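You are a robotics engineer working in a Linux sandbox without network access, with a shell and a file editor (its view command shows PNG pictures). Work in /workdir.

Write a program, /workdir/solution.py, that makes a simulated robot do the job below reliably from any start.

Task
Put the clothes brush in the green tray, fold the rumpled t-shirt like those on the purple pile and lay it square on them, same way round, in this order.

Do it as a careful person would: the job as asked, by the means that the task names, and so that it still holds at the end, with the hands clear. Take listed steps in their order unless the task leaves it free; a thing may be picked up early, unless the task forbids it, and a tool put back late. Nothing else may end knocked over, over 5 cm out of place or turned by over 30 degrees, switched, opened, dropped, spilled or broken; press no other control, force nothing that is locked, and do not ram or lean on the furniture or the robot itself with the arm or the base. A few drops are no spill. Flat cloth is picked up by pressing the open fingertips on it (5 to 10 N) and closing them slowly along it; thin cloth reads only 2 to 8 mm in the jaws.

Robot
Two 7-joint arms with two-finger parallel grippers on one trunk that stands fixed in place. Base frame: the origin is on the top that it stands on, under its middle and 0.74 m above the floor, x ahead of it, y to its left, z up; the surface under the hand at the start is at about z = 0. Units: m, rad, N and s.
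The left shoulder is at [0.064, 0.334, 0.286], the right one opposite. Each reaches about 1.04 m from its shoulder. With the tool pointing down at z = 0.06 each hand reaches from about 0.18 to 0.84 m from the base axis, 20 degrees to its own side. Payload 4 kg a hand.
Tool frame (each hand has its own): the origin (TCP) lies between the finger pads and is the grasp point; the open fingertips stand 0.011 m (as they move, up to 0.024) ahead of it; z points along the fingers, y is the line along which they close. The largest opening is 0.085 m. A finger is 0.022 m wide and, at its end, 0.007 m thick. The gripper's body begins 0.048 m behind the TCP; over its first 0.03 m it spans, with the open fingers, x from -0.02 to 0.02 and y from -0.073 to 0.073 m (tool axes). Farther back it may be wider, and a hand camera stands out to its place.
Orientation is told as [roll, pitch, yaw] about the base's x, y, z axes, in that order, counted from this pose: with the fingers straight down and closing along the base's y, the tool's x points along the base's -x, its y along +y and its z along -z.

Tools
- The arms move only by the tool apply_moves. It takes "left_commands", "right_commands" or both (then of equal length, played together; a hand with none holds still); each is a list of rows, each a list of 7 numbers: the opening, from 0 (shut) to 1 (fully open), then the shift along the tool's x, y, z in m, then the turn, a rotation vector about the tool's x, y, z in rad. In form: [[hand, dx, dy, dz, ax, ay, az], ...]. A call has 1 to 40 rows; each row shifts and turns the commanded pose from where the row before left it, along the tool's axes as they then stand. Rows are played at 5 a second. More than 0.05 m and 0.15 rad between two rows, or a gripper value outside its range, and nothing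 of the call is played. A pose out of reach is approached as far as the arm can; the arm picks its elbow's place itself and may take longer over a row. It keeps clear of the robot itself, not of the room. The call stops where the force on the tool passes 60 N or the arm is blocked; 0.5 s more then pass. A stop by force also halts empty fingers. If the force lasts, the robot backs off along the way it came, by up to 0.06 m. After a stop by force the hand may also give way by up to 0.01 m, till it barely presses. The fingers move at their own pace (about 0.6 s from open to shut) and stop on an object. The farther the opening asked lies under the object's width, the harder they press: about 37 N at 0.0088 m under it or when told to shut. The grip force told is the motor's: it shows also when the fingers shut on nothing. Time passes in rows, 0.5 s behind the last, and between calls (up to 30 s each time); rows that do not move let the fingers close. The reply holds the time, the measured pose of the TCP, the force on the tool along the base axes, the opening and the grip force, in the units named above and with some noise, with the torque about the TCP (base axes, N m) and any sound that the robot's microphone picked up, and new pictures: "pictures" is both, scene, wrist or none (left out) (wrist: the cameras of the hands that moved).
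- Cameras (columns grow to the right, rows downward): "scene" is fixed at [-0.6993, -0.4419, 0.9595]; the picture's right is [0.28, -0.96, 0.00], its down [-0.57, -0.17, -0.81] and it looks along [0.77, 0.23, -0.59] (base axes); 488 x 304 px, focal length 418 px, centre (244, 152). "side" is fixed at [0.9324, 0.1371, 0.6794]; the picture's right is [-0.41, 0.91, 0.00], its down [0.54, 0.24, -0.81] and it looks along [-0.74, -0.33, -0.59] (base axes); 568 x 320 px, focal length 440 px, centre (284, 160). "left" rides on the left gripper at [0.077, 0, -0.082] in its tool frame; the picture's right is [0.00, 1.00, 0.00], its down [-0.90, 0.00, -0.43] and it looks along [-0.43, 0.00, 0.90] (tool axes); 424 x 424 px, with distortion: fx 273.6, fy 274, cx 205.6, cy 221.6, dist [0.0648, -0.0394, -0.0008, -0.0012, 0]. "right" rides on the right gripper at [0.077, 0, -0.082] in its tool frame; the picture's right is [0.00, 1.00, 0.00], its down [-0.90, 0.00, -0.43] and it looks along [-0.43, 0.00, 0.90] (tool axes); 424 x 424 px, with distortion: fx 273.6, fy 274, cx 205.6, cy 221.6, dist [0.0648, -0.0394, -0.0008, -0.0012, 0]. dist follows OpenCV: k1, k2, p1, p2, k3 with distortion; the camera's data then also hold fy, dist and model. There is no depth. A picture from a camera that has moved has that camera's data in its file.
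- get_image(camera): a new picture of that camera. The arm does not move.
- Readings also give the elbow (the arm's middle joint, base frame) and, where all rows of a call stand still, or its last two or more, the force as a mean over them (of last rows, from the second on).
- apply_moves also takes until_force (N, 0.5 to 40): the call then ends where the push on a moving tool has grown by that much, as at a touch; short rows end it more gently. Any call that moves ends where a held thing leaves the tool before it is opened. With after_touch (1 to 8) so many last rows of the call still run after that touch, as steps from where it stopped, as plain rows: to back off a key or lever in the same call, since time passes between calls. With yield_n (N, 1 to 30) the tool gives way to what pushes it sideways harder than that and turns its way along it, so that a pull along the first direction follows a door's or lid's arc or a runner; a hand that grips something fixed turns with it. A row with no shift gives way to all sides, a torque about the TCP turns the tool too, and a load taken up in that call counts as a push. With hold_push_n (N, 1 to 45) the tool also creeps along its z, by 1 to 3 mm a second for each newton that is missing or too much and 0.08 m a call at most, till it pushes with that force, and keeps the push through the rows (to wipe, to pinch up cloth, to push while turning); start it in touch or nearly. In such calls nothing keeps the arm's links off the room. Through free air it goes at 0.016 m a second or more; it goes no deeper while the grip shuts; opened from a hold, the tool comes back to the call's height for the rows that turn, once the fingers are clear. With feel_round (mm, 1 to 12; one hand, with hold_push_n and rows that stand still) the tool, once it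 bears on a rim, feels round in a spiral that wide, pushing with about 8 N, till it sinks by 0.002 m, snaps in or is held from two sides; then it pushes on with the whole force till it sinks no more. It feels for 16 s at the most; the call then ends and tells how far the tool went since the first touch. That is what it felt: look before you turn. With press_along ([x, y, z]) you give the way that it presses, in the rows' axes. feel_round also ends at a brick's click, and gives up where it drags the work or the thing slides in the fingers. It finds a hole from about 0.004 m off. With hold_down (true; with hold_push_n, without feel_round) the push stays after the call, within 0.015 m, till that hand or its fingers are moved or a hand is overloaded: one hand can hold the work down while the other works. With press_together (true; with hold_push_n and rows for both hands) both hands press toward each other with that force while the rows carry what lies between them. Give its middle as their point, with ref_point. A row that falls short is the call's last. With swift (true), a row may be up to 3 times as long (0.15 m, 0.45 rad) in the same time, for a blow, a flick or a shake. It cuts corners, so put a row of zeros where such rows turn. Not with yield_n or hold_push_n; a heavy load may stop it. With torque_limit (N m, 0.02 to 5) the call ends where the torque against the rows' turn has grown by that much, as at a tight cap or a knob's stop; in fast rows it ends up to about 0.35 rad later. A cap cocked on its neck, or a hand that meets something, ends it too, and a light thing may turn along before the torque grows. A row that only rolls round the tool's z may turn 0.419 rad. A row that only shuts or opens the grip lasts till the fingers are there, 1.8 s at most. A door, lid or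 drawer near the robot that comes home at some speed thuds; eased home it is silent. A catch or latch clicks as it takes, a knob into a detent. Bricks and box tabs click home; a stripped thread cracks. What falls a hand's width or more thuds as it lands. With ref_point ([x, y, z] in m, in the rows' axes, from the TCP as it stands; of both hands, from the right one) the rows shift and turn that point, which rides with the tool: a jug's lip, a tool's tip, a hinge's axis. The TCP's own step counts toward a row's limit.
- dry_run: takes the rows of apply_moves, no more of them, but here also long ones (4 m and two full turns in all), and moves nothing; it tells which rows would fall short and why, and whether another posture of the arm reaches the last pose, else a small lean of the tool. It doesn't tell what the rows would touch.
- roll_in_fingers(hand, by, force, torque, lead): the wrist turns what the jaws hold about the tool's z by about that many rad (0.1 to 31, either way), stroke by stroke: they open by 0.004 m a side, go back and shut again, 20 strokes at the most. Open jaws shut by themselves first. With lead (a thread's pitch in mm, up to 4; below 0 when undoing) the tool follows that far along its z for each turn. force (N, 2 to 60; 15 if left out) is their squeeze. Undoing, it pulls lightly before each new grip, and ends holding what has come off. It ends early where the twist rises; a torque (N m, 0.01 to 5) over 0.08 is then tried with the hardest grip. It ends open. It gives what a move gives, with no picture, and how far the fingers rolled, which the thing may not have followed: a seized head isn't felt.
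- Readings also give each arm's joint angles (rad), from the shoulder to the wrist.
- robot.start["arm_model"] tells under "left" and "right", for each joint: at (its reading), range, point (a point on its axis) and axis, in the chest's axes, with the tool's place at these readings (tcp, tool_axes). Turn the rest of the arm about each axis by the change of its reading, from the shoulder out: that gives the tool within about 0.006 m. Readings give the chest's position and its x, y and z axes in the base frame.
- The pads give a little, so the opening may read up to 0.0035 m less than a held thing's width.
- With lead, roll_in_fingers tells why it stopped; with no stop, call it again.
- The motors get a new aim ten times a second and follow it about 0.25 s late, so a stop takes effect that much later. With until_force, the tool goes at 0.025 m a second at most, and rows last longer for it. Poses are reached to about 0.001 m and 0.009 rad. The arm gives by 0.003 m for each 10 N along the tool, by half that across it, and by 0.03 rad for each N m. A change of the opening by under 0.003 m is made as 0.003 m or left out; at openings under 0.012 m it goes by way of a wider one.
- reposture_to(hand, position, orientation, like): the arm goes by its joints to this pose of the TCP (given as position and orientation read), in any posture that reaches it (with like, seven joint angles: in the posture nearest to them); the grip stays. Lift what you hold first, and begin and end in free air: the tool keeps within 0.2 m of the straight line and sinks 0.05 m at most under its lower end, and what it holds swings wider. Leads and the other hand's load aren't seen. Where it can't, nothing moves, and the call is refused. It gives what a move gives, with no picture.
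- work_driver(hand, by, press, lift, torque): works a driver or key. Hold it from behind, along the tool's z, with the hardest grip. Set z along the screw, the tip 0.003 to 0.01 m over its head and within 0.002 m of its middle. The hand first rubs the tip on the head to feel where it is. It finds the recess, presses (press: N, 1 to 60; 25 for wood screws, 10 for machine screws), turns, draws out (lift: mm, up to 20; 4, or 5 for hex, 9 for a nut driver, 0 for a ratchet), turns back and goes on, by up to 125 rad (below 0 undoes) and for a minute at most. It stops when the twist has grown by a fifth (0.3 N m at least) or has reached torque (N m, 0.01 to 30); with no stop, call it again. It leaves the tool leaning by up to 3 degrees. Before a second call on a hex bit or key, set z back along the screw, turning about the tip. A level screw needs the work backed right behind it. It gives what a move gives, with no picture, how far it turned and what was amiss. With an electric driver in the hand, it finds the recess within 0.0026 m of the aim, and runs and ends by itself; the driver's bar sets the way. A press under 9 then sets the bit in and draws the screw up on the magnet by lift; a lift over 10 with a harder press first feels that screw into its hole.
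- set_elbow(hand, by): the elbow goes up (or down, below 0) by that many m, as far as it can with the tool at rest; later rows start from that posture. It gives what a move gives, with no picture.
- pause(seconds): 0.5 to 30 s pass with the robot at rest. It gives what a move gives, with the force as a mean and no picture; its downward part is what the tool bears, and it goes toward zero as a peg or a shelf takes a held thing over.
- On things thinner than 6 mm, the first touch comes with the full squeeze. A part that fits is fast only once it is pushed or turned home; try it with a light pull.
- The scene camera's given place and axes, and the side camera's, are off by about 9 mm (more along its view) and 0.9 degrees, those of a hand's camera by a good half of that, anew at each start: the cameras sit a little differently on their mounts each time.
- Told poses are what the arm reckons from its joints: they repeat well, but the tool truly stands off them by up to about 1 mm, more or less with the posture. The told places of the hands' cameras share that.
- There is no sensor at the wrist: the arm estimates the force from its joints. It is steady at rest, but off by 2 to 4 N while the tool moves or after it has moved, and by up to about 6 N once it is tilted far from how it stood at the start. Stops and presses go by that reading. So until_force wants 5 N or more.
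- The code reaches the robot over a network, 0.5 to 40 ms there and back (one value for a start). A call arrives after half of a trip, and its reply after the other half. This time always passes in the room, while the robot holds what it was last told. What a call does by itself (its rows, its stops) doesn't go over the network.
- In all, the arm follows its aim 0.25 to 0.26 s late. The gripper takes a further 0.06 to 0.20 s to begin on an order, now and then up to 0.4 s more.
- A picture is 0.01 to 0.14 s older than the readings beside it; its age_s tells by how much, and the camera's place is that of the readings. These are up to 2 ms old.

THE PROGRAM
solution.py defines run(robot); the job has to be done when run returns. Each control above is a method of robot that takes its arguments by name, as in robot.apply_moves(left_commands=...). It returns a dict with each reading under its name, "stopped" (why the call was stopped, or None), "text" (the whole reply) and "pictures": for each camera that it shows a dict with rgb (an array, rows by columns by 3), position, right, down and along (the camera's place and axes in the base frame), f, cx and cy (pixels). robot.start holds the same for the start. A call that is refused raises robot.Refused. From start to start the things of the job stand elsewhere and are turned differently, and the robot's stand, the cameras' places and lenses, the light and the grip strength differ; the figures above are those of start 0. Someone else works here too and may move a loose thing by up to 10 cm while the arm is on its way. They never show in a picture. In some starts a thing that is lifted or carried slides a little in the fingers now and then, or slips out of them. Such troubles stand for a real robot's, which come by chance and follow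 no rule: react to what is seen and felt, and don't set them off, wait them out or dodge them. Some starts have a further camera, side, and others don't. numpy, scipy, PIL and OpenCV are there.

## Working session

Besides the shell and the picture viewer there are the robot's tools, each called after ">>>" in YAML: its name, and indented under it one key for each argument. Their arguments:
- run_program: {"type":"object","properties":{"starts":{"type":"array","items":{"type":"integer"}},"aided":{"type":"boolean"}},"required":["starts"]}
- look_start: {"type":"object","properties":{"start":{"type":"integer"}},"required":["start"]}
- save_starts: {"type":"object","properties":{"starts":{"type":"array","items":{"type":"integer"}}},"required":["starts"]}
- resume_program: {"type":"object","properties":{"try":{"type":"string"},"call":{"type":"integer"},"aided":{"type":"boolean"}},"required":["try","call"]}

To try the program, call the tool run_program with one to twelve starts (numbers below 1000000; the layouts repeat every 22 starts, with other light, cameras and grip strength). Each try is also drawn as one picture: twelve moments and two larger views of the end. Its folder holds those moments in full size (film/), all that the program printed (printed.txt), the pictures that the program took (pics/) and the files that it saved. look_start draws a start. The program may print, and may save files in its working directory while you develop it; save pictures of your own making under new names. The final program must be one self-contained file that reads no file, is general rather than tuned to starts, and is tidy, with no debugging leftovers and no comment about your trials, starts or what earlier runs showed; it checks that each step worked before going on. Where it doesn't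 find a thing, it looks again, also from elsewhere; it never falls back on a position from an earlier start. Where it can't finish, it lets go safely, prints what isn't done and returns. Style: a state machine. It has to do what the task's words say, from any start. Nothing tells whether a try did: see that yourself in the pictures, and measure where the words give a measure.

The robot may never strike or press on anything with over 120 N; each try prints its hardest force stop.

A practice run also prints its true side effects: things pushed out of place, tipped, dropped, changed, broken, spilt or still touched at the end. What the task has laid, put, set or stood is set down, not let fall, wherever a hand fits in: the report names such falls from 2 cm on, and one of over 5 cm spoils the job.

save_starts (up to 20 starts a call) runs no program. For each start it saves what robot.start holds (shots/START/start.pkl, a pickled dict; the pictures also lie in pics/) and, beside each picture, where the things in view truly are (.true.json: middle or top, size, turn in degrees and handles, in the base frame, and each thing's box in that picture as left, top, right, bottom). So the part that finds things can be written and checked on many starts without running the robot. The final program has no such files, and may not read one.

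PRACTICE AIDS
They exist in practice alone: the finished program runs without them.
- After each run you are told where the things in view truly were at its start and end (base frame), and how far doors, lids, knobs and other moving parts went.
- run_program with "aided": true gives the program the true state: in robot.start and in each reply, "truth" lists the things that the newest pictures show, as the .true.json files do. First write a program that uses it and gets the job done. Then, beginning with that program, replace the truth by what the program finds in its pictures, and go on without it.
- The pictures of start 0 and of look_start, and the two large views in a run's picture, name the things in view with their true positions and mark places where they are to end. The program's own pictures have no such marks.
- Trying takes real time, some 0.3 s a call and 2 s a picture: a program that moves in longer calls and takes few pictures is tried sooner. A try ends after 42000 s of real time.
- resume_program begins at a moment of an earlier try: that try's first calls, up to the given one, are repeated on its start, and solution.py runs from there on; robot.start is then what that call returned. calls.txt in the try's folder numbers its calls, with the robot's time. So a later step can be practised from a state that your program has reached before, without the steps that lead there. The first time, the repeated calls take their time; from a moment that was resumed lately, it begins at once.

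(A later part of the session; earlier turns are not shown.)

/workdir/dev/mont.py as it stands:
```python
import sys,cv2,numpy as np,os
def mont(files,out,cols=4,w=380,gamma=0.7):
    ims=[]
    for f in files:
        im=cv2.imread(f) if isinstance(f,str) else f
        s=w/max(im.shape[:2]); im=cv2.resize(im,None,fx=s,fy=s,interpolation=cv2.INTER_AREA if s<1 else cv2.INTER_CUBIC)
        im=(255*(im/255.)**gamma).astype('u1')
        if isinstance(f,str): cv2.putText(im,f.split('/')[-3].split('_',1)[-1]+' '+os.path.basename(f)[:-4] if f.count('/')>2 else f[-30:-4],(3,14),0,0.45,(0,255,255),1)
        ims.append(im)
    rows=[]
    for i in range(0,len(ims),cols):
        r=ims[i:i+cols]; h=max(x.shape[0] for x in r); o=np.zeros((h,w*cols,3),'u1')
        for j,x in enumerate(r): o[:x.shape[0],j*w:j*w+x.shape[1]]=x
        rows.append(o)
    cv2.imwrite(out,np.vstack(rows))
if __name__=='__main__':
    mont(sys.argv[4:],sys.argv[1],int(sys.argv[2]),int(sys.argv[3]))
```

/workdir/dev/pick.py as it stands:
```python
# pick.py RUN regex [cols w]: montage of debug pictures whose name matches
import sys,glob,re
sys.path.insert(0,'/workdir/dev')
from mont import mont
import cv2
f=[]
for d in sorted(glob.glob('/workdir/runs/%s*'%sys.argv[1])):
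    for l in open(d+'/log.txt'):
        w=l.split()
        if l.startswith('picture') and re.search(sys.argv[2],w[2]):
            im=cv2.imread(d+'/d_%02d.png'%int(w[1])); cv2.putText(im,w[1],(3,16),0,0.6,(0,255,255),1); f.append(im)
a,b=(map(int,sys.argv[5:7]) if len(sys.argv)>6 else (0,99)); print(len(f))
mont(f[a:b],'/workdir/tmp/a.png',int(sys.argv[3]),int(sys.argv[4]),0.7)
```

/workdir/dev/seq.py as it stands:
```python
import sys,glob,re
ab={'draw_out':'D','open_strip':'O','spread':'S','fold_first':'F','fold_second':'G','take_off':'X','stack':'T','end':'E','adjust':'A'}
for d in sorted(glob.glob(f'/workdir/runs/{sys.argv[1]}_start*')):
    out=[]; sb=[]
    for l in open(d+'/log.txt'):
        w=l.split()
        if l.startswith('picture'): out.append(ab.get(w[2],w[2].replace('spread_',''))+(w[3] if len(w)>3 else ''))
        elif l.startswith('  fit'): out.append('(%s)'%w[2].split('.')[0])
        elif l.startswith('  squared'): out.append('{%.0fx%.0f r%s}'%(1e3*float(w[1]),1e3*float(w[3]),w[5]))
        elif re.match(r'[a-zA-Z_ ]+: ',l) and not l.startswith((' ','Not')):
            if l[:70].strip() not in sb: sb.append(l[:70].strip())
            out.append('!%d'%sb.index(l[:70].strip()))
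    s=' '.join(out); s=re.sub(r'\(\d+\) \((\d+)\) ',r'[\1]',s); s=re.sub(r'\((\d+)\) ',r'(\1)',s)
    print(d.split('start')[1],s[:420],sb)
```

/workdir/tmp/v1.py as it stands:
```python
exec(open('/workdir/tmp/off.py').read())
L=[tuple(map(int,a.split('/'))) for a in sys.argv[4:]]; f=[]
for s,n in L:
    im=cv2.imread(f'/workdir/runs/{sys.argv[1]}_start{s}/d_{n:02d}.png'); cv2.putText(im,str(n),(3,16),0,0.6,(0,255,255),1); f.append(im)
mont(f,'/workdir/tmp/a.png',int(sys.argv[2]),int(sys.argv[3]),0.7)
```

>>> run_program:
  starts: [123,124,125,126,127,128,129,130,131,132,138,144]

```text
start 123: the program ran to its end; ended at 1406 s after 563 calls; force stops 0; side effects: none; picture: runs/031_start123/film.png
truly, at the start (base frame, m): clothes brush middle [0.222, -0.071, 0.079], turned 154.0 degrees; green tray top [0.742, -0.501, 0.004], turned 116.0 degrees; small t-shirt middle [0.442, -0.294, 0.026], its own corners (two of the hem, then the upper outer ends) [[0.425, -0.301, 0.001], [0.489, -0.321, 0.001], [0.529, -0.332, 0.005], [0.344, -0.285, 0.001]], the middle of its top edge [0.52, -0.378, 0.001], 24% lying open; folded school t-shirt middle [0.217, -0.062, 0.052], turned 142.0 degrees; folded school t-shirt middle [0.212, -0.066, 0.031], turned 143.0 degrees; folded school t-shirt middle [0.213, -0.073, 0.01], turned 141.0 degrees
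truly, at the end (base frame, m): clothes brush middle [0.745, -0.497, 0.021], turned -63.0 degrees; green tray top [0.742, -0.501, 0.004], turned 116.0 degrees; small t-shirt middle [0.494, -0.377, 0.005], its own corners (two of the hem, then the upper outer ends) [[0.316, -0.189, 0.002], [0.258, -0.502, 0.011], [0.582, -0.629, 0.004], [0.661, -0.168, 0.008]], the middle of its top edge [0.52, -0.377, 0.002], 78% lying open

start 124: the program ran to its end; ended at 577 s after 236 calls; force stops 0; side effects: none; picture: runs/031_start124/film.png
truly, at the start (base frame, m): clothes brush middle [0.505, 0.391, 0.079], turned 38.0 degrees; green tray top [0.178, -0.1, 0.004], turned 35.0 degrees; small t-shirt middle [0.327, 0.144, 0.026], its own corners (two of the hem, then the upper outer ends) [[0.319, 0.162, 0.001], [0.302, 0.097, 0.001], [0.291, 0.056, 0.005], [0.333, 0.243, 0.001]], the middle of its top edge [0.245, 0.064, 0.001], 24% lying open; folded school t-shirt middle [0.515, 0.391, 0.052], turned 26.0 degrees; folded school t-shirt middle [0.522, 0.398, 0.031], turned 27.0 degrees; folded school t-shirt middle [0.513, 0.399, 0.01], turned 25.0 degrees; green tray middle [0.178, -0.1, 0.013], turned 35.0 degrees
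truly, at the end (base frame, m): clothes brush middle [0.182, -0.098, 0.021], turned -146.0 degrees; green tray top [0.178, -0.1, 0.004], turned 35.0 degrees; small t-shirt middle [0.526, 0.382, 0.076], its own corners (two of the hem, then the upper outer ends) [[0.455, 0.447, 0.074], [0.525, 0.477, 0.071], [0.486, 0.431, 0.068], [0.534, 0.427, 0.079]], the middle of its top edge [0.485, 0.489, 0.064], 28% lying open

start 125: the program ran to its end; ended at 1078 s after 423 calls; force stops 0; side effects: none; picture: runs/031_start125/film.png
truly, at the start (base frame, m): clothes brush middle [0.678, 0.387, 0.079], turned 50.0 degrees; green tray top [0.209, -0.172, 0.004], turned 51.0 degrees; small t-shirt middle [0.347, 0.197, 0.026], its own corners (two of the hem, then the upper outer ends) [[0.342, 0.215, 0.001], [0.316, 0.154, 0.001], [0.299, 0.115, 0.005], [0.368, 0.294, 0.001]], the middle of its top edge [0.255, 0.129, 0.001], 24% lying open; green tray middle [0.209, -0.172, 0.013], turned 51.0 degrees; folded school t-shirt middle [0.687, 0.389, 0.052], turned 38.0 degrees; folded school t-shirt middle [0.694, 0.399, 0.031], turned 39.0 degrees; folded school t-shirt middle [0.688, 0.401, 0.01], turned 36.0 degrees
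truly, at the end (base frame, m): clothes brush middle [0.206, -0.173, 0.021], turned 51.0 degrees; green tray top [0.209, -0.172, 0.004], turned 51.0 degrees; small t-shirt middle [0.703, 0.383, 0.078], its own corners (two of the hem, then the upper outer ends) [[0.598, 0.421, 0.08], [0.687, 0.466, 0.076], [0.668, 0.434, 0.092], [0.674, 0.421, 0.08]], the middle of its top edge [0.631, 0.471, 0.064], 28% lying open

start 126: the program ran to its end; ended at 509 s after 207 calls; force stops 0; side effects: none; picture: runs/031_start126/film.png
truly, at the start (base frame, m): clothes brush middle [0.235, -0.526, 0.079], turned -68.0 degrees; green tray top [0.192, 0.122, 0.004], turned -123.0 degrees; small t-shirt middle [0.142, -0.143, 0.026], its own corners (two of the hem, then the upper outer ends) [[0.159, -0.15, 0.001], [0.13, -0.09, 0.001], [0.111, -0.053, 0.005], [0.202, -0.221, 0.001]], the middle of its top edge [0.151, -0.028, 0.001], 24% lying open; folded school t-shirt middle [0.232, -0.536, 0.052], turned -79.0 degrees; folded school t-shirt middle [0.239, -0.536, 0.031], turned -78.0 degrees; folded school t-shirt middle [0.243, -0.529, 0.01], turned -81.0 degrees
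truly, at the end (base frame, m): clothes brush middle [0.19, 0.127, 0.021], turned -122.0 degrees; green tray top [0.192, 0.122, 0.004], turned -123.0 degrees; small t-shirt middle [0.213, -0.528, 0.075], its own corners (two of the hem, then the upper outer ends) [[0.265, -0.434, 0.059], [0.307, -0.531, 0.074], [0.275, -0.546, 0.091], [0.252, -0.53, 0.069]], the middle of its top edge [0.331, -0.495, 0.064], 29% lying open; folded school t-shirt middle [0.232, -0.535, 0.052], turned -79.0 degrees; folded school t-shirt middle [0.239, -0.536, 0.031], turned -78.0 degrees

start 127: the program ran to its end; ended at 495 s after 209 calls; force stops 0; side effects: none; picture: runs/031_start127/film.png
truly, at the start (base frame, m): clothes brush middle [0.559, 0.403, 0.079], turned 90.0 degrees; green tray top [0.171, -0.116, 0.004], turned 82.0 degrees; small t-shirt middle [0.335, 0.061, 0.026], its own corners (two of the hem, then the upper outer ends) [[0.329, 0.079, 0.001], [0.305, 0.017, 0.001], [0.29, -0.023, 0.005], [0.353, 0.158, 0.001]], the middle of its top edge [0.245, -0.01, 0.001], 24% lying open; folded school t-shirt middle [0.565, 0.41, 0.052], turned 78.0 degrees; folded school t-shirt middle [0.567, 0.42, 0.031], turned 79.0 degrees; folded school t-shirt middle [0.56, 0.416, 0.01], turned 77.0 degrees; green tray middle [0.171, -0.116, 0.013], turned 82.0 degrees
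truly, at the end (base frame, m): clothes brush middle [0.174, -0.11, 0.021], turned -97.0 degrees; green tray top [0.171, -0.116, 0.004], turned 82.0 degrees; small t-shirt middle [0.577, 0.402, 0.076], its own corners (two of the hem, then the upper outer ends) [[0.49, 0.361, 0.066], [0.505, 0.478, 0.072], [0.534, 0.414, 0.067], [0.522, 0.376, 0.083]], the middle of its top edge [0.457, 0.437, 0.064], 30% lying open

start 128: the program ran to its end; ended at 675 s after 285 calls; force stops 0; side effects: none; picture: runs/031_start128/film.png
truly, at the start (base frame, m): clothes brush middle [0.282, -0.409, 0.079], turned -112.0 degrees; green tray top [0.203, 0.131, 0.004], turned -58.0 degrees; small t-shirt middle [0.192, -0.116, 0.026], its own corners (two of the hem, then the upper outer ends) [[0.206, -0.128, 0.001], [0.196, -0.062, 0.001], [0.189, -0.021, 0.005], [0.225, -0.209, 0.001]], the middle of its top edge [0.235, -0.009, 0.001], 24% lying open; folded school t-shirt middle [0.273, -0.414, 0.052], turned -123.0 degrees; folded school t-shirt middle [0.27, -0.418, 0.031], turned -122.0 degrees; folded school t-shirt middle [0.278, -0.416, 0.01], turned -125.0 degrees
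truly, at the end (base frame, m): clothes brush middle [0.205, 0.132, 0.021], turned -58.0 degrees; green tray top [0.203, 0.131, 0.004], turned -58.0 degrees; small t-shirt middle [0.26, -0.403, 0.076], its own corners (two of the hem, then the upper outer ends) [[0.392, -0.378, 0.057], [0.304, -0.499, 0.073], [0.273, -0.476, 0.072], [0.297, -0.448, 0.067]], the middle of its top edge [0.348, -0.474, 0.064], 28% lying open; folded school t-shirt middle [0.273, -0.414, 0.052], turned -123.0 degrees

start 129: the program ran to its end; ended at 1085 s after 471 calls; force stops 0; side effects: none; picture: runs/031_start129/film.png
truly, at the start (base frame, m): clothes brush middle [0.23, 0.033, 0.079], turned -101.0 degrees; green tray top [0.199, 0.634, 0.004], turned -51.0 degrees; small t-shirt middle [0.238, 0.399, 0.026], its own corners (two of the hem, then the upper outer ends) [[0.257, 0.398, 0.001], [0.209, 0.444, 0.001], [0.179, 0.473, 0.005], [0.321, 0.345, 0.001]], the middle of its top edge [0.208, 0.51, 0.001], 24% lying open; folded school t-shirt middle [0.222, 0.026, 0.052], turned -113.0 degrees; folded school t-shirt middle [0.221, 0.02, 0.031], turned -112.0 degrees; folded school t-shirt middle [0.229, 0.025, 0.01], turned -114.0 degrees; green tray middle [0.199, 0.634, 0.013], turned -51.0 degrees
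truly, at the end (base frame, m): clothes brush middle [0.204, 0.633, 0.021], turned -52.0 degrees; green tray top [0.199, 0.634, 0.004], turned -51.0 degrees; small t-shirt middle [0.207, 0.042, 0.076], its own corners (two of the hem, then the upper outer ends) [[0.302, 0.072, 0.067], [0.255, -0.029, 0.072], [0.251, 0.029, 0.082], [0.26, 0.047, 0.068]], the middle of its top edge [0.317, -0.002, 0.064], 29% lying open

start 130: the program ran to its end; ended at 520 s after 207 calls; force stops 0; side effects: none; picture: runs/031_start130/film.png
truly, at the start (base frame, m): clothes brush middle [0.221, -0.482, 0.079], turned -74.0 degrees; green tray top [0.204, 0.148, 0.004], turned -102.0 degrees; small t-shirt middle [0.185, -0.098, 0.026], its own corners (two of the hem, then the upper outer ends) [[0.202, -0.105, 0.001], [0.17, -0.047, 0.001], [0.149, -0.01, 0.005], [0.249, -0.174, 0.001]], the middle of its top edge [0.188, 0.017, 0.001], 24% lying open; folded school t-shirt middle [0.218, -0.491, 0.052], turned -86.0 degrees; folded school t-shirt middle [0.224, -0.494, 0.031], turned -85.0 degrees; folded school t-shirt middle [0.229, -0.489, 0.01], turned -88.0 degrees
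truly, at the end (base frame, m): clothes brush middle [0.205, 0.152, 0.021], turned 78.0 degrees; green tray top [0.204, 0.148, 0.004], turned -102.0 degrees; small t-shirt middle [0.191, -0.47, 0.075], its own corners (two of the hem, then the upper outer ends) [[0.259, -0.403, 0.069], [0.285, -0.524, 0.068], [0.242, -0.469, 0.067], [0.24, -0.443, 0.081]], the middle of its top edge [0.315, -0.465, 0.064], 29% lying open; folded school t-shirt middle [0.218, -0.491, 0.052], turned -86.0 degrees; folded school t-shirt middle [0.224, -0.494, 0.031], turned -85.0 degrees

start 131: the program ran to its end; ended at 561 s after 284 calls; force stops 0; side effects: none; picture: runs/031_start131/film.png
truly, at the start (base frame, m): clothes brush middle [0.506, 0.49, 0.079], turned 63.0 degrees; green tray top [0.136, -0.151, 0.004], turned 66.0 degrees; small t-shirt middle [0.375, 0.237, 0.026], its own corners (two of the hem, then the upper outer ends) [[0.367, 0.254, 0.001], [0.351, 0.19, 0.001], [0.342, 0.148, 0.005], [0.379, 0.336, 0.001]], the middle of its top edge [0.295, 0.155, 0.001], 24% lying open; folded school t-shirt middle [0.514, 0.494, 0.052], turned 51.0 degrees; folded school t-shirt middle [0.511, 0.499, 0.031], turned 52.0 degrees; folded school t-shirt middle [0.504, 0.499, 0.01], turned 50.0 degrees
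truly, at the end (base frame, m): clothes brush middle [0.506, 0.49, 0.079], turned 63.0 degrees; green tray top [0.136, -0.151, 0.004], turned 66.0 degrees; small t-shirt middle [0.375, 0.237, 0.026], its own corners (two of the hem, then the upper outer ends) [[0.367, 0.254, 0.001], [0.351, 0.19, 0.001], [0.342, 0.148, 0.005], [0.379, 0.336, 0.001]], the middle of its top edge [0.295, 0.155, 0.001], 24% lying open

start 132: the program ran to its end; ended at 872 s after 372 calls; force stops 0; side effects: none; picture: runs/031_start132/film.png
truly, at the start (base frame, m): clothes brush middle [0.286, -0.508, 0.079], turned -95.0 degrees; green tray top [0.266, 0.164, 0.004], turned -102.0 degrees; small t-shirt middle [0.141, -0.14, 0.026], its own corners (two of the hem, then the upper outer ends) [[0.159, -0.145, 0.001], [0.122, -0.09, 0.001], [0.098, -0.055, 0.005], [0.211, -0.21, 0.001]], the middle of its top edge [0.134, -0.025, 0.001], 24% lying open; folded school t-shirt middle [0.279, -0.516, 0.052], turned -106.0 degrees; folded school t-shirt middle [0.279, -0.527, 0.031], turned -105.0 degrees; folded school t-shirt middle [0.286, -0.521, 0.01], turned -108.0 degrees
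truly, at the end (base frame, m): clothes brush middle [0.27, 0.163, 0.021], turned -103.0 degrees; green tray top [0.266, 0.164, 0.004], turned -102.0 degrees; small t-shirt middle [0.265, -0.511, 0.075], its own corners (two of the hem, then the upper outer ends) [[0.355, -0.496, 0.075], [0.335, -0.579, 0.074], [0.322, -0.517, 0.067], [0.325, -0.521, 0.081]], the middle of its top edge [0.374, -0.542, 0.064], 29% lying open; folded school t-shirt middle [0.279, -0.515, 0.052], turned -106.0 degrees; folded school t-shirt middle [0.279, -0.527, 0.031], turned -105.0 degrees

start 138: the program ran to its end; ended at 979 s after 401 calls; force stops 0; side effects: none; picture: runs/031_start138/film.png
truly, at the start (base frame, m): clothes brush middle [0.266, -0.056, 0.079], turned 152.0 degrees; green tray top [0.627, -0.449, 0.004], turned 152.0 degrees; small t-shirt middle [0.451, -0.155, 0.026], its own corners (two of the hem, then the upper outer ends) [[0.434, -0.165, 0.001], [0.5, -0.176, 0.001], [0.541, -0.183, 0.005], [0.352, -0.157, 0.001]], the middle of its top edge [0.538, -0.23, 0.001], 24% lying open; green tray middle [0.627, -0.449, 0.013], turned 152.0 degrees; folded school t-shirt middle [0.262, -0.047, 0.052], turned 140.0 degrees; folded school t-shirt middle [0.256, -0.05, 0.031], turned 141.0 degrees; folded school t-shirt middle [0.256, -0.057, 0.01], turned 139.0 degrees
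truly, at the end (base frame, m): clothes brush middle [0.622, -0.445, 0.021], turned 154.0 degrees; green tray top [0.627, -0.449, 0.004], turned 152.0 degrees; small t-shirt middle [0.264, -0.033, 0.077], its own corners (two of the hem, then the upper outer ends) [[0.253, -0.092, 0.074], [0.178, -0.067, 0.08], [0.24, -0.082, 0.086], [0.247, -0.087, 0.094]], the middle of its top edge [0.175, -0.106, 0.064], 28% lying open

start 144: the program ran to its end; ended at 1411 s after 583 calls; force stops 0; side effects: none; picture: runs/031_start144/film.png
truly, at the start (base frame, m): clothes brush middle [0.269, -0.048, 0.079], turned 120.0 degrees; green tray top [0.628, -0.447, 0.004], turned 127.0 degrees; small t-shirt middle [0.49, -0.291, 0.026], its own corners (two of the hem, then the upper outer ends) [[0.478, -0.306, 0.001], [0.544, -0.293, 0.001], [0.585, -0.285, 0.005], [0.398, -0.328, 0.001]], the middle of its top edge [0.598, -0.33, 0.001], 24% lying open; green tray middle [0.628, -0.447, 0.013], turned 127.0 degrees; folded school t-shirt middle [0.271, -0.038, 0.052], turned 108.0 degrees; folded school t-shirt middle [0.27, -0.034, 0.031], turned 109.0 degrees; folded school t-shirt middle [0.266, -0.041, 0.01], turned 107.0 degrees
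truly, at the end (base frame, m): clothes brush middle [0.626, -0.449, 0.021], turned 126.0 degrees; green tray top [0.628, -0.447, 0.004], turned 127.0 degrees; small t-shirt middle [0.659, -0.414, 0.013], its own corners (two of the hem, then the upper outer ends) [[0.837, -0.311, 0.026], [0.584, -0.216, 0.031], [0.402, -0.441, 0.002], [0.777, -0.592, 0.011]], the middle of its top edge [0.595, -0.587, 0.002], 81% lying open
```

```bash
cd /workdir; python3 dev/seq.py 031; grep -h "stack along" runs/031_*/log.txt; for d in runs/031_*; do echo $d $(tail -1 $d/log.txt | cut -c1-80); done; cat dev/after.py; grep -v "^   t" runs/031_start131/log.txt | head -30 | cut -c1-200
```

```text
123 [31]D1.0 [20]O1.4 [9]hehe9.7 [14]hehe7.2 !0 [37]D0.9 [25]O1.4 [5]hesl10.1 [8]hesl11.4 [11]slsl13.1 [5]hehe9.2 (9)hehe10.0 F5.5 G0.2 {433x182 r13} T2.7 X0.9 [27]D0.8 [15]D0.7 [16]O1.4 !1 [38]D1.0 [18]O1.5 [5]hesl9.7 [9]hesl9.1 [6]hesl9.3 [8]shsh13.3 [16]D0.7 [25]O1.4 [6]slsl8.7 ['spread: stopped in row 9 (left hand): the held thing left the tool; th', 'open_strip: the cloth is not in the fingers']
124 [32]D1.0 [25]D1.0 [22]D0.9 [30]D1.0 [27]D0.9 [27]O4.9 [10]hehe12.5 F7.7 G0.4 {430x184 r8} T2.4 []
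125 [31]D0.9 [24]O0.8 [6]slhe8.8 [4]shsh8.3 F3.6 bad !0 [6]slhe9.1 F3.6 bad !0 [6]hehe6.4 F5.1 G0.4 {426x201 r7} bad !1 [12]D0.7 [22]O0.8 [14]D0.7 [28]O0.9 [13]D0.7 [26]O0.8 [6]shsh8.6 F3.2 G0.2 {435x180 r7} T3.2 ['Spreading the shirt again: the first side fold is off', 'Spreading the shirt again: the side folds are off']
126 [32]D0.7 [30]D0.6 [24]O1.4 [4]shsh8.2 [11]hehe6.0 F3.8 G0.3 {427x173 r7} T3.1 []
127 [32]D0.9 [12]D0.9 [14]slsl13.1 [7]shsh12.6 [10]hehe12.2 F6.7 G0.8 {427x193 r4} T3.3 []
128 [31]D0.8 [34]O1.6 [8]hehe9.0 (12)hehe9.3 [10]hehe9.3 !0 [26]D0.6 [20]O2.1 [4]slsl9.9 [8]hehe11.3 F3.1 G0.4 {433x177 r8} T1.9 ['spread: stopped in row 3 (left hand): the held thing left the tool; th']
129 [30]D0.8 [33]O1.5 [8]slsl11.3 [6]hehe12.1 [6]hehe10.1 [9]hehe11.2 [12]shsh12.1 [11]hesl17.0 F4.1 bad !0 [5]hehe12.2 F6.2 bad !0 F4.4 bad !0 [5]hehe12.6 F6.1 bad !0 [8]slhe14.9 [7]hehe14.3 [9]shsh12.1 [14]hehe9.6 F5.7 G0.8 {428x180 r8} T1.6 ['Spreading the shirt again: the first side fold is off']
130 [31]D0.7 [29]D0.9 [28]O2.8 [5]slhe10.4 [6]shsh10.7 F7.9 G0.3 {420x189 r8} T5.7 []
131 !0 !0 !0 !0 !0 !0 !0 !0 !0 !0 !0 !0 !0 !0 !0 !0 !0 !0 !0 !0 !0 ['take_brush: the brush has been moved']
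132 !0 [31]D0.6 [27]O1.8 [6]hehe8.2 [11]hehe8.1 [10]hehe8.6 F2.9 G0.6 {426x183 r25} bad !1 [15]D0.5 [22]D0.5 [30]D0.6 [24]D0.6 [26]O1.8 [5]shsh8.1 [10]hehe8.4 F2.9 G0.5 {434x180 r5} T2.0 ['place_brush: stopped (right hand): the held thing left the tool; the c', 'Spreading the shirt again: the side folds are off']
138 [32]D0.9 [29]D0.7 [30]D0.8 [25]D0.8 [27]D0.7 [25]O2.5 [12]hehe26.3 [11]slhe25.6 [11]slhe22.7 F7.0 bad !0 [5]slhe24.2 F7.0 bad !0 F6.1 bad !0 [4]hesl22.2 [11]slsl24.3 [7]hehe19.6 F7.6 G0.7 {427x173 r6} T2.1 ['Spreading the shirt again: the first side fold is off']
144 [32]D0.9 [32]O2.4 [8]hehe22.7 (11)hehe20.4 F7.3 bad !0 [6]hesl21.3 F5.6 bad !0 F16.3 G0.3 {434x182 r56} bad !1 [17]D0.8 [23]O3.0 [8]slsl22.8 [7]slsl21.9 [9]slsl24.7 [9]hehe25.7 F7.0 bad !0 F13.8 G0.3 {435x182 r44} bad !1 [17]D1.1 [30]D0.7 [20]O2.2 [6]hesl23.9 [11]slsl33.2 [7]slsl23.9 [9]slsl24.8 [10]hehe25.1 [11]hesl34.6 ['Spreading the shirt again: the first side fold is off', 'Spreading the shirt again: the side folds are off']
  stack along -119 106 across -127 88 print (0.006,-0.007)
  stack along -118 110 across -110 95 print (-0.001,-0.015)
  stack along -124 113 across -113 96 print (-0.000,-0.016)
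  stack along -122 115 across -91 114 print (0.005,-0.002)
  stack along -124 117 across -103 108 print (0.006,-0.004)
  stack along -119 104 across -102 110 print (0.001,-0.004)
  stack along -130 111 across -97 108 print (0.018,0.010)
  stack along -137 110 across -93 113 print (0.003,-0.002)
  stack along -118 107 across -109 104 print (0.004,-0.006)
  stack along -120 113 across -108 90 print (0.004,-0.008)
runs/031_start123 Not done: fold the t-shirt; lay it on the pile
runs/031_start124 Done.
runs/031_start125 Done.
runs/031_start126 Done.
runs/031_start127 Done.
runs/031_start128 Done.
runs/031_start129 Done.
runs/031_start130 Done.
runs/031_start131 Not done: put the brush in the green tray; fold the t-shirt; lay it on the pile
runs/031_start132 Done.
runs/031_start138 Done.
runs/031_start144 Not done: fold the t-shirt; lay it on the pile
# after.py RUN regex cols w [from to]: montage of the pictures that follow a matching one
import sys,glob,re,os
sys.path.insert(0,'/workdir/dev')
from mont import mont
import cv2
f=[]
for d in sorted(glob.glob('/workdir/runs/%s*'%sys.argv[1])):
    for l in open(d+'/log.txt'):
        w=l.split()
        if l.startswith('picture') and re.search(sys.argv[2],w[2]) and os.path.exists(d+'/d_%02d.png'%(int(w[1])+1)):
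            im=cv2.imread(d+'/d_%02d.png'%(int(w[1])+1)); cv2.putText(im,str(int(w[1])+1),(3,16),0,0.6,(0,255,255),1); f.append(im)
a,b=(map(int,sys.argv[5:7]) if len(sys.argv)>6 else (0,99)); print(len(f))
mont(f[a:b],'/workdir/tmp/a.png',int(sys.argv[3]),int(sys.argv[4]),0.7)
== survey t 0.0
squint (-2.591,2.225)
squint (-2.656,-1.452)
  pile (0.511,0.493) 142 tray (0.137,-0.145)
== take_brush t 54.9
  brush (0.503,0.480) 0.144 x 0.041 top 0.096 in tray 0.169 0.744
take_brush: the brush has been moved
== take_brush t 83.9
  brush (0.503,0.480) 0.143 x 0.041 top 0.096 in tray 0.169 0.744
take_brush: the brush has been moved
== take_brush t 107.6
  brush (0.503,0.480) 0.144 x 0.041 top 0.096 in tray 0.169 0.744
take_brush: the brush has been moved
== take_brush t 130.9
  brush (0.503,0.480) 0.144 x 0.041 top 0.096 in tray 0.169 0.744
take_brush: the brush has been moved
== take_brush t 154.6
  brush (0.503,0.480) 0.143 x 0.041 top 0.096 in tray 0.168 0.743
take_brush: the brush has been moved
== take_brush t 178.4
  brush (0.503,0.480) 0.144 x 0.041 top 0.096 in tray 0.169 0.744
take_brush: the brush has been moved
== take_brush t 201.9
  brush (0.503,0.480) 0.143 x 0.041 top 0.096 in tray 0.168 0.743
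take_brush: the brush has been moved
== take_brush t 225.6
  brush (0.503,0.480) 0.144 x 0.041 top 0.096 in tray 0.169 0.744
take_brush: the brush has been moved
== take_brush t 249.5
  brush (0.503,0.480) 0.144 x 0.041 top 0.096 in tray 0.169 0.744
```

```bash
cd /workdir && python3 dev/mont.py tmp/a.png 5 340 runs/031_*/p_*after.png runs/031_*/f_*after.png
```

```text
(no output)
```

View /workdir/tmp/a.png

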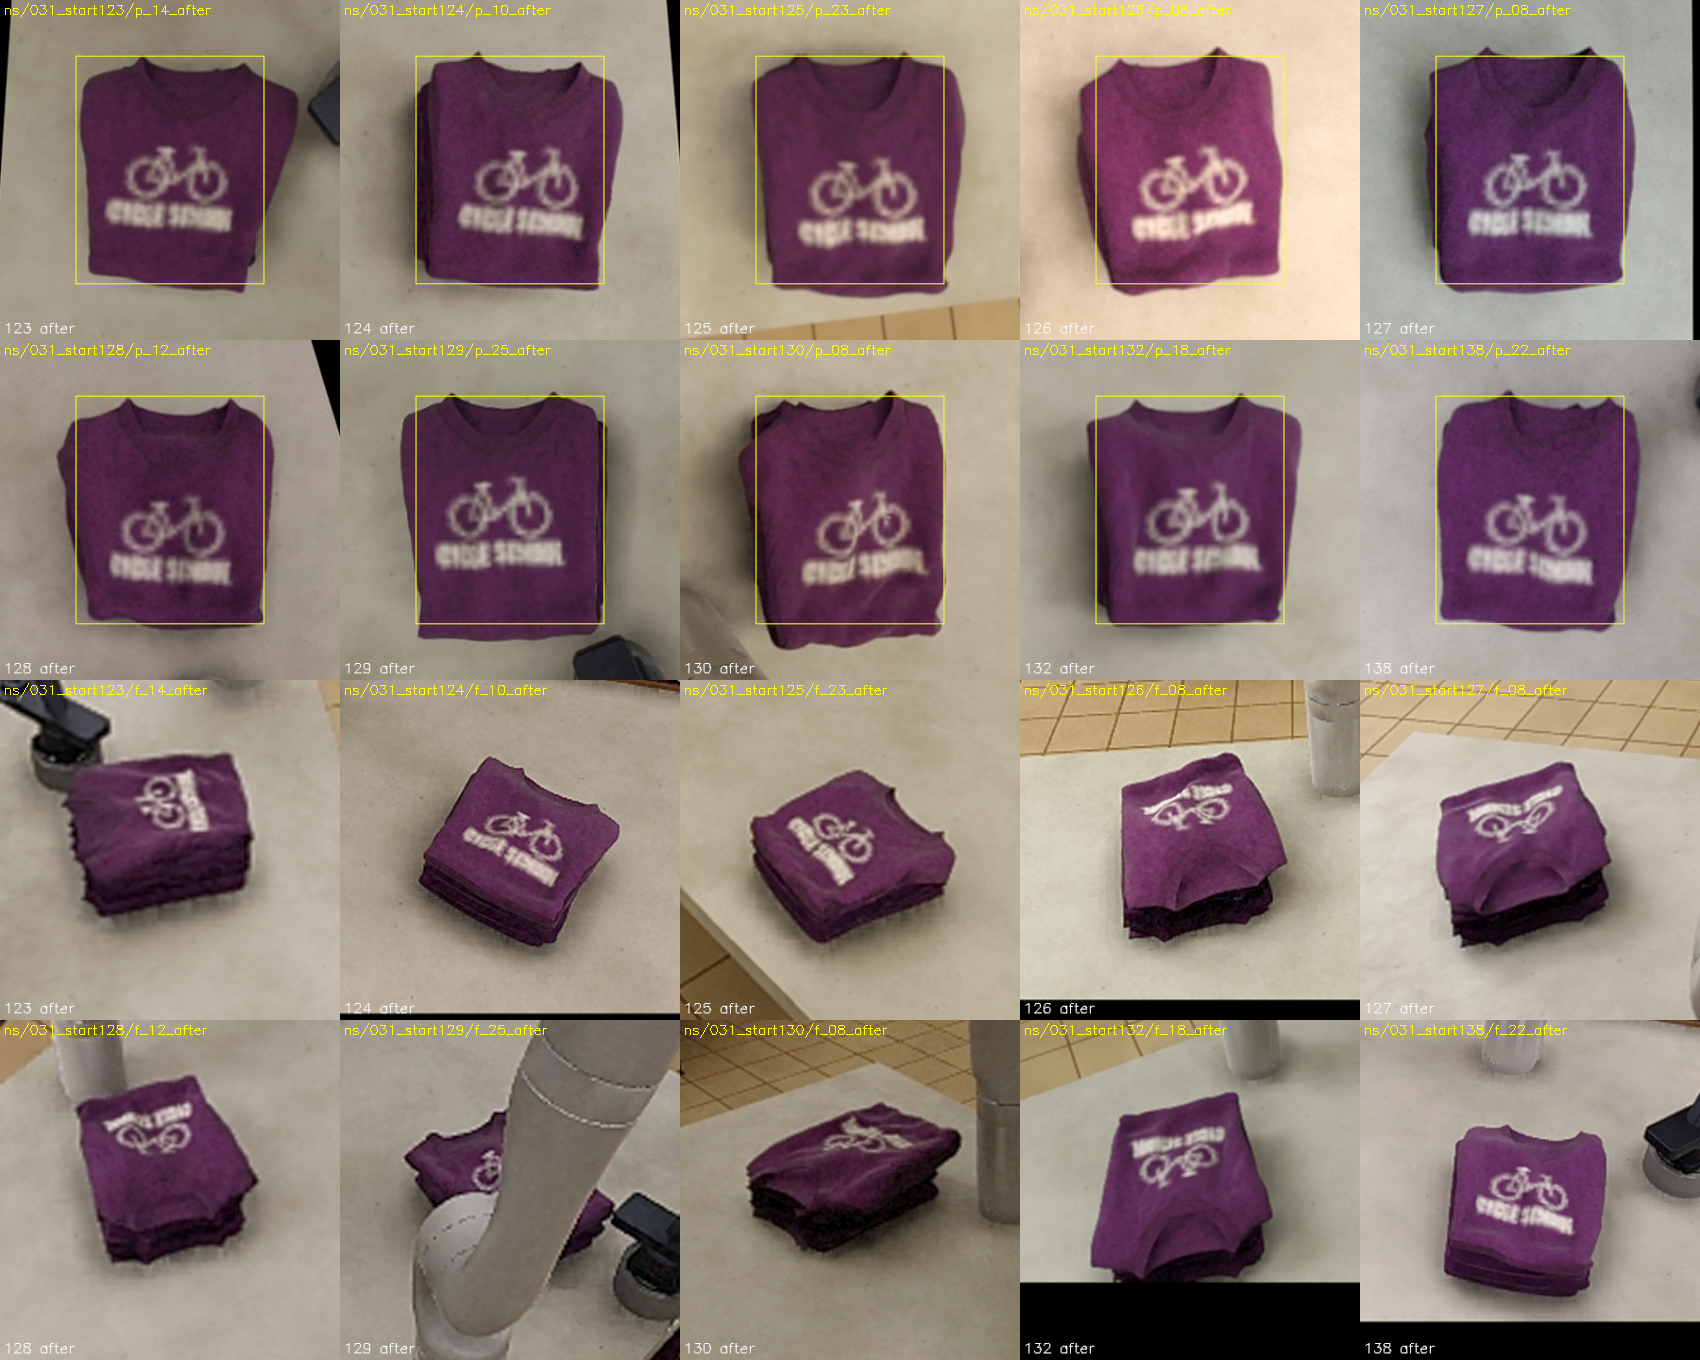

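```bash
cd /workdir && for d in runs/031_* ; do echo $d; grep -h "folded \|squared\|stack along" $d/log.txt | cut -c1-150; done; python3 dev/pick.py 031 '^stack' 5 340
```

```text
runs/031_start123
  folded True -1 [72 68 80 91 99] [150 153 152 225 184] y -26 418 print (-0.012,0.270)
  squared 0.433 x 0.182 ragged 13 turn 0.5 widths [162 159 160 170 179] print (0.079,0.005)
  stack along -119 106 across -127 88 print (0.006,-0.007)
runs/031_start124
  folded True 1 [94 86 90 90 94] [154 150 150 214 190] y -6 426 print (0.009,0.281)
  squared 0.430 x 0.184 ragged 8 turn -0.9 widths [184 176 168 172 172] print (0.071,-0.006)
  stack along -118 110 across -110 95 print (-0.001,-0.015)
runs/031_start125
  folded True 1 [98 94 94 89 90] [144 152 152 214 160] y -3 421 print (-0.007,0.283)
  squared 0.426 x 0.201 ragged 7 turn 0.7 widths [201 197 190 188 181] print (0.077,0.011)
  folded True 1 [87 87 84 86 90] [152 150 152 217 211] y -5 436 print (0.008,0.286)
  squared 0.435 x 0.180 ragged 7 turn -1.2 widths [179 174 170 170 173] print (0.072,-0.002)
  stack along -124 113 across -113 96 print (-0.000,-0.016)
runs/031_start126
  folded True 1 [84 79 83 88 89] [150 151 151 221 187] y -4 422 print (0.007,0.276)
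  squared 0.427 x 0.173 ragged 7 turn -1.5 widths [174 170 167 167 165] print (0.072,-0.002)
  stack along -122 115 across -91 114 print (0.005,-0.002)
runs/031_start127
  folded True -1 [90 83 84 81 79] [152 151 152 238 165] y -9 418 print (-0.009,0.271)
  squared 0.427 x 0.193 ragged 4 turn 2.5 widths [193 182 174 164 160] print (0.071,0.009)
  stack along -124 117 across -103 108 print (0.006,-0.004)
runs/031_start128
  folded True 1 [90 80 82 84 88] [146 151 154 237 168] y -5 418 print (0.002,0.268)
  squared 0.433 x 0.177 ragged 8 turn 0.8 widths [177 172 170 168 172] print (0.069,0.004)
  stack along -119 104 across -102 110 print (0.001,-0.004)
runs/031_start129
  folded False 1 [112 96 83 77 69] [146 152 152 221 152] y -4 422 print (-0.005,0.277)
  folded False -1 [105 102 100 98 103] [151 152 149 213 209] y -4 439 print (-0.017,0.286)
  folded True 1 [90 88 87 94 98] [154 152 151 212 190] y -9 431 print (0.009,0.290)
  squared 0.428 x 0.180 ragged 8 turn -1.5 widths [174 174 172 174 180] print (0.082,0.004)
  stack along -130 111 across -97 108 print (0.018,0.010)
runs/031_start130
  folded True -1 [95 81 77 77 76] [148 151 155 245 203] y -6 422 print (0.008,0.278)
  squared 0.420 x 0.189 ragged 8 turn -0.7 widths [190 169 160 160 154] print (0.074,-0.006)
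  stack along -137 110 across -93 113 print (0.003,-0.002)
runs/031_start131
runs/031_start132
  folded True -1 [77 78 73 70 72] [136 151 154 229 191] y -10 422 print (0.005,0.296)
  squared 0.426 x 0.183 ragged 25 turn -1.5 widths [166 175 156 150 154] print (0.090,0.000)
  folded True -1 [86 87 90 95 102] [152 153 151 211 195] y -14 428 print (-0.009,0.276)
  squared 0.434 x 0.180 ragged 5 turn 1.2 widths [176 172 172 174 180] print (0.071,0.002)
  stack along -118 107 across -109 104 print (0.004,-0.006)
runs/031_start138
  folded False 1 [90 92 98 104 121] [154 153 151 218 199] y -7 432 print (0.008,0.283)
  folded False 1 [139 117 96 80 65] [140 152 161 246 151] y -3 425 print (-0.004,0.271)
  folded True -1 [93 87 90 90 97] [157 151 149 230 175] y -11 422 print (-0.012,0.269)
  squared 0.427 x 0.173 ragged 6 turn -0.7 widths [170 167 170 170 173] print (0.069,0.003)
  stack along -120 113 across -108 90 print (0.004,-0.008)
runs/031_start144
  folded False -1 [96 95 94 104 116] [150 152 152 173 181] y -9 433 print (-0.016,0.279)
  folded True 1 [80 35 79 89 100] [149 150 152 215 196] y -9 431 print (0.004,0.281)
  squared 0.434 x 0.182 ragged 56 turn -1.7 widths [181 128 171 179 180] print (0.071,-0.002)
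  folded True 1 [92 33 71 76 76] [151 152 154 236 179] y -21 416 print (0.003,0.263)
  squared 0.435 x 0.182 ragged 44 turn -0.6 widths [182 137 159 161 159] print (0.069,-0.006)
10
```

View /workdir/tmp/a.png

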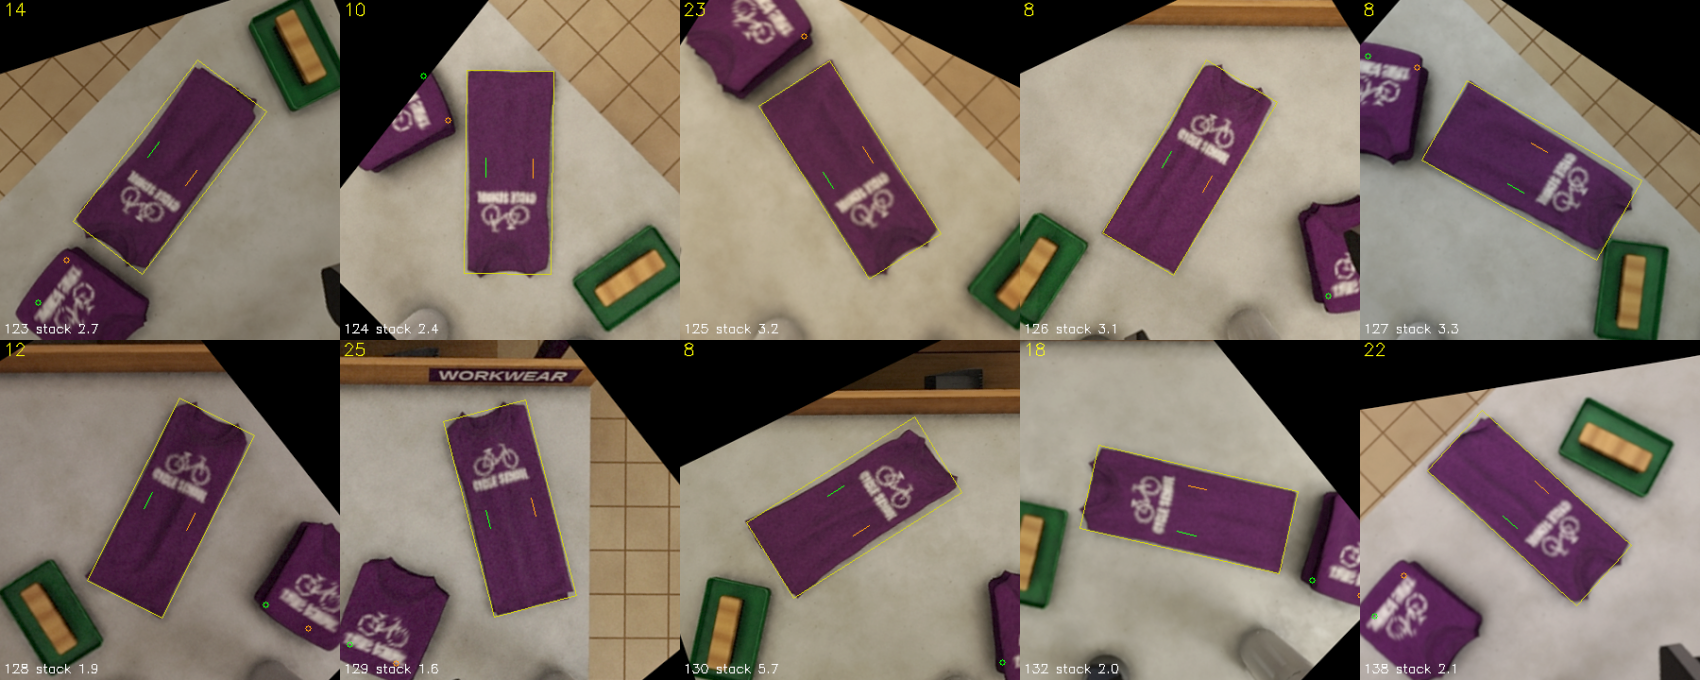

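```bash
cd /workdir && python3 tmp/v1.py 031 6 290 125/5 125/6 125/8 125/9 125/12 125/13 129/9 129/10 129/12 129/13 129/15 129/17 129/18 132/7 132/8 138/10 138/11 138/13 138/14 138/15 138/16 144/5 144/6 144/8 144/9 144/11 144/12 144/19 144/20 144/23
```

```text
(no output)
```

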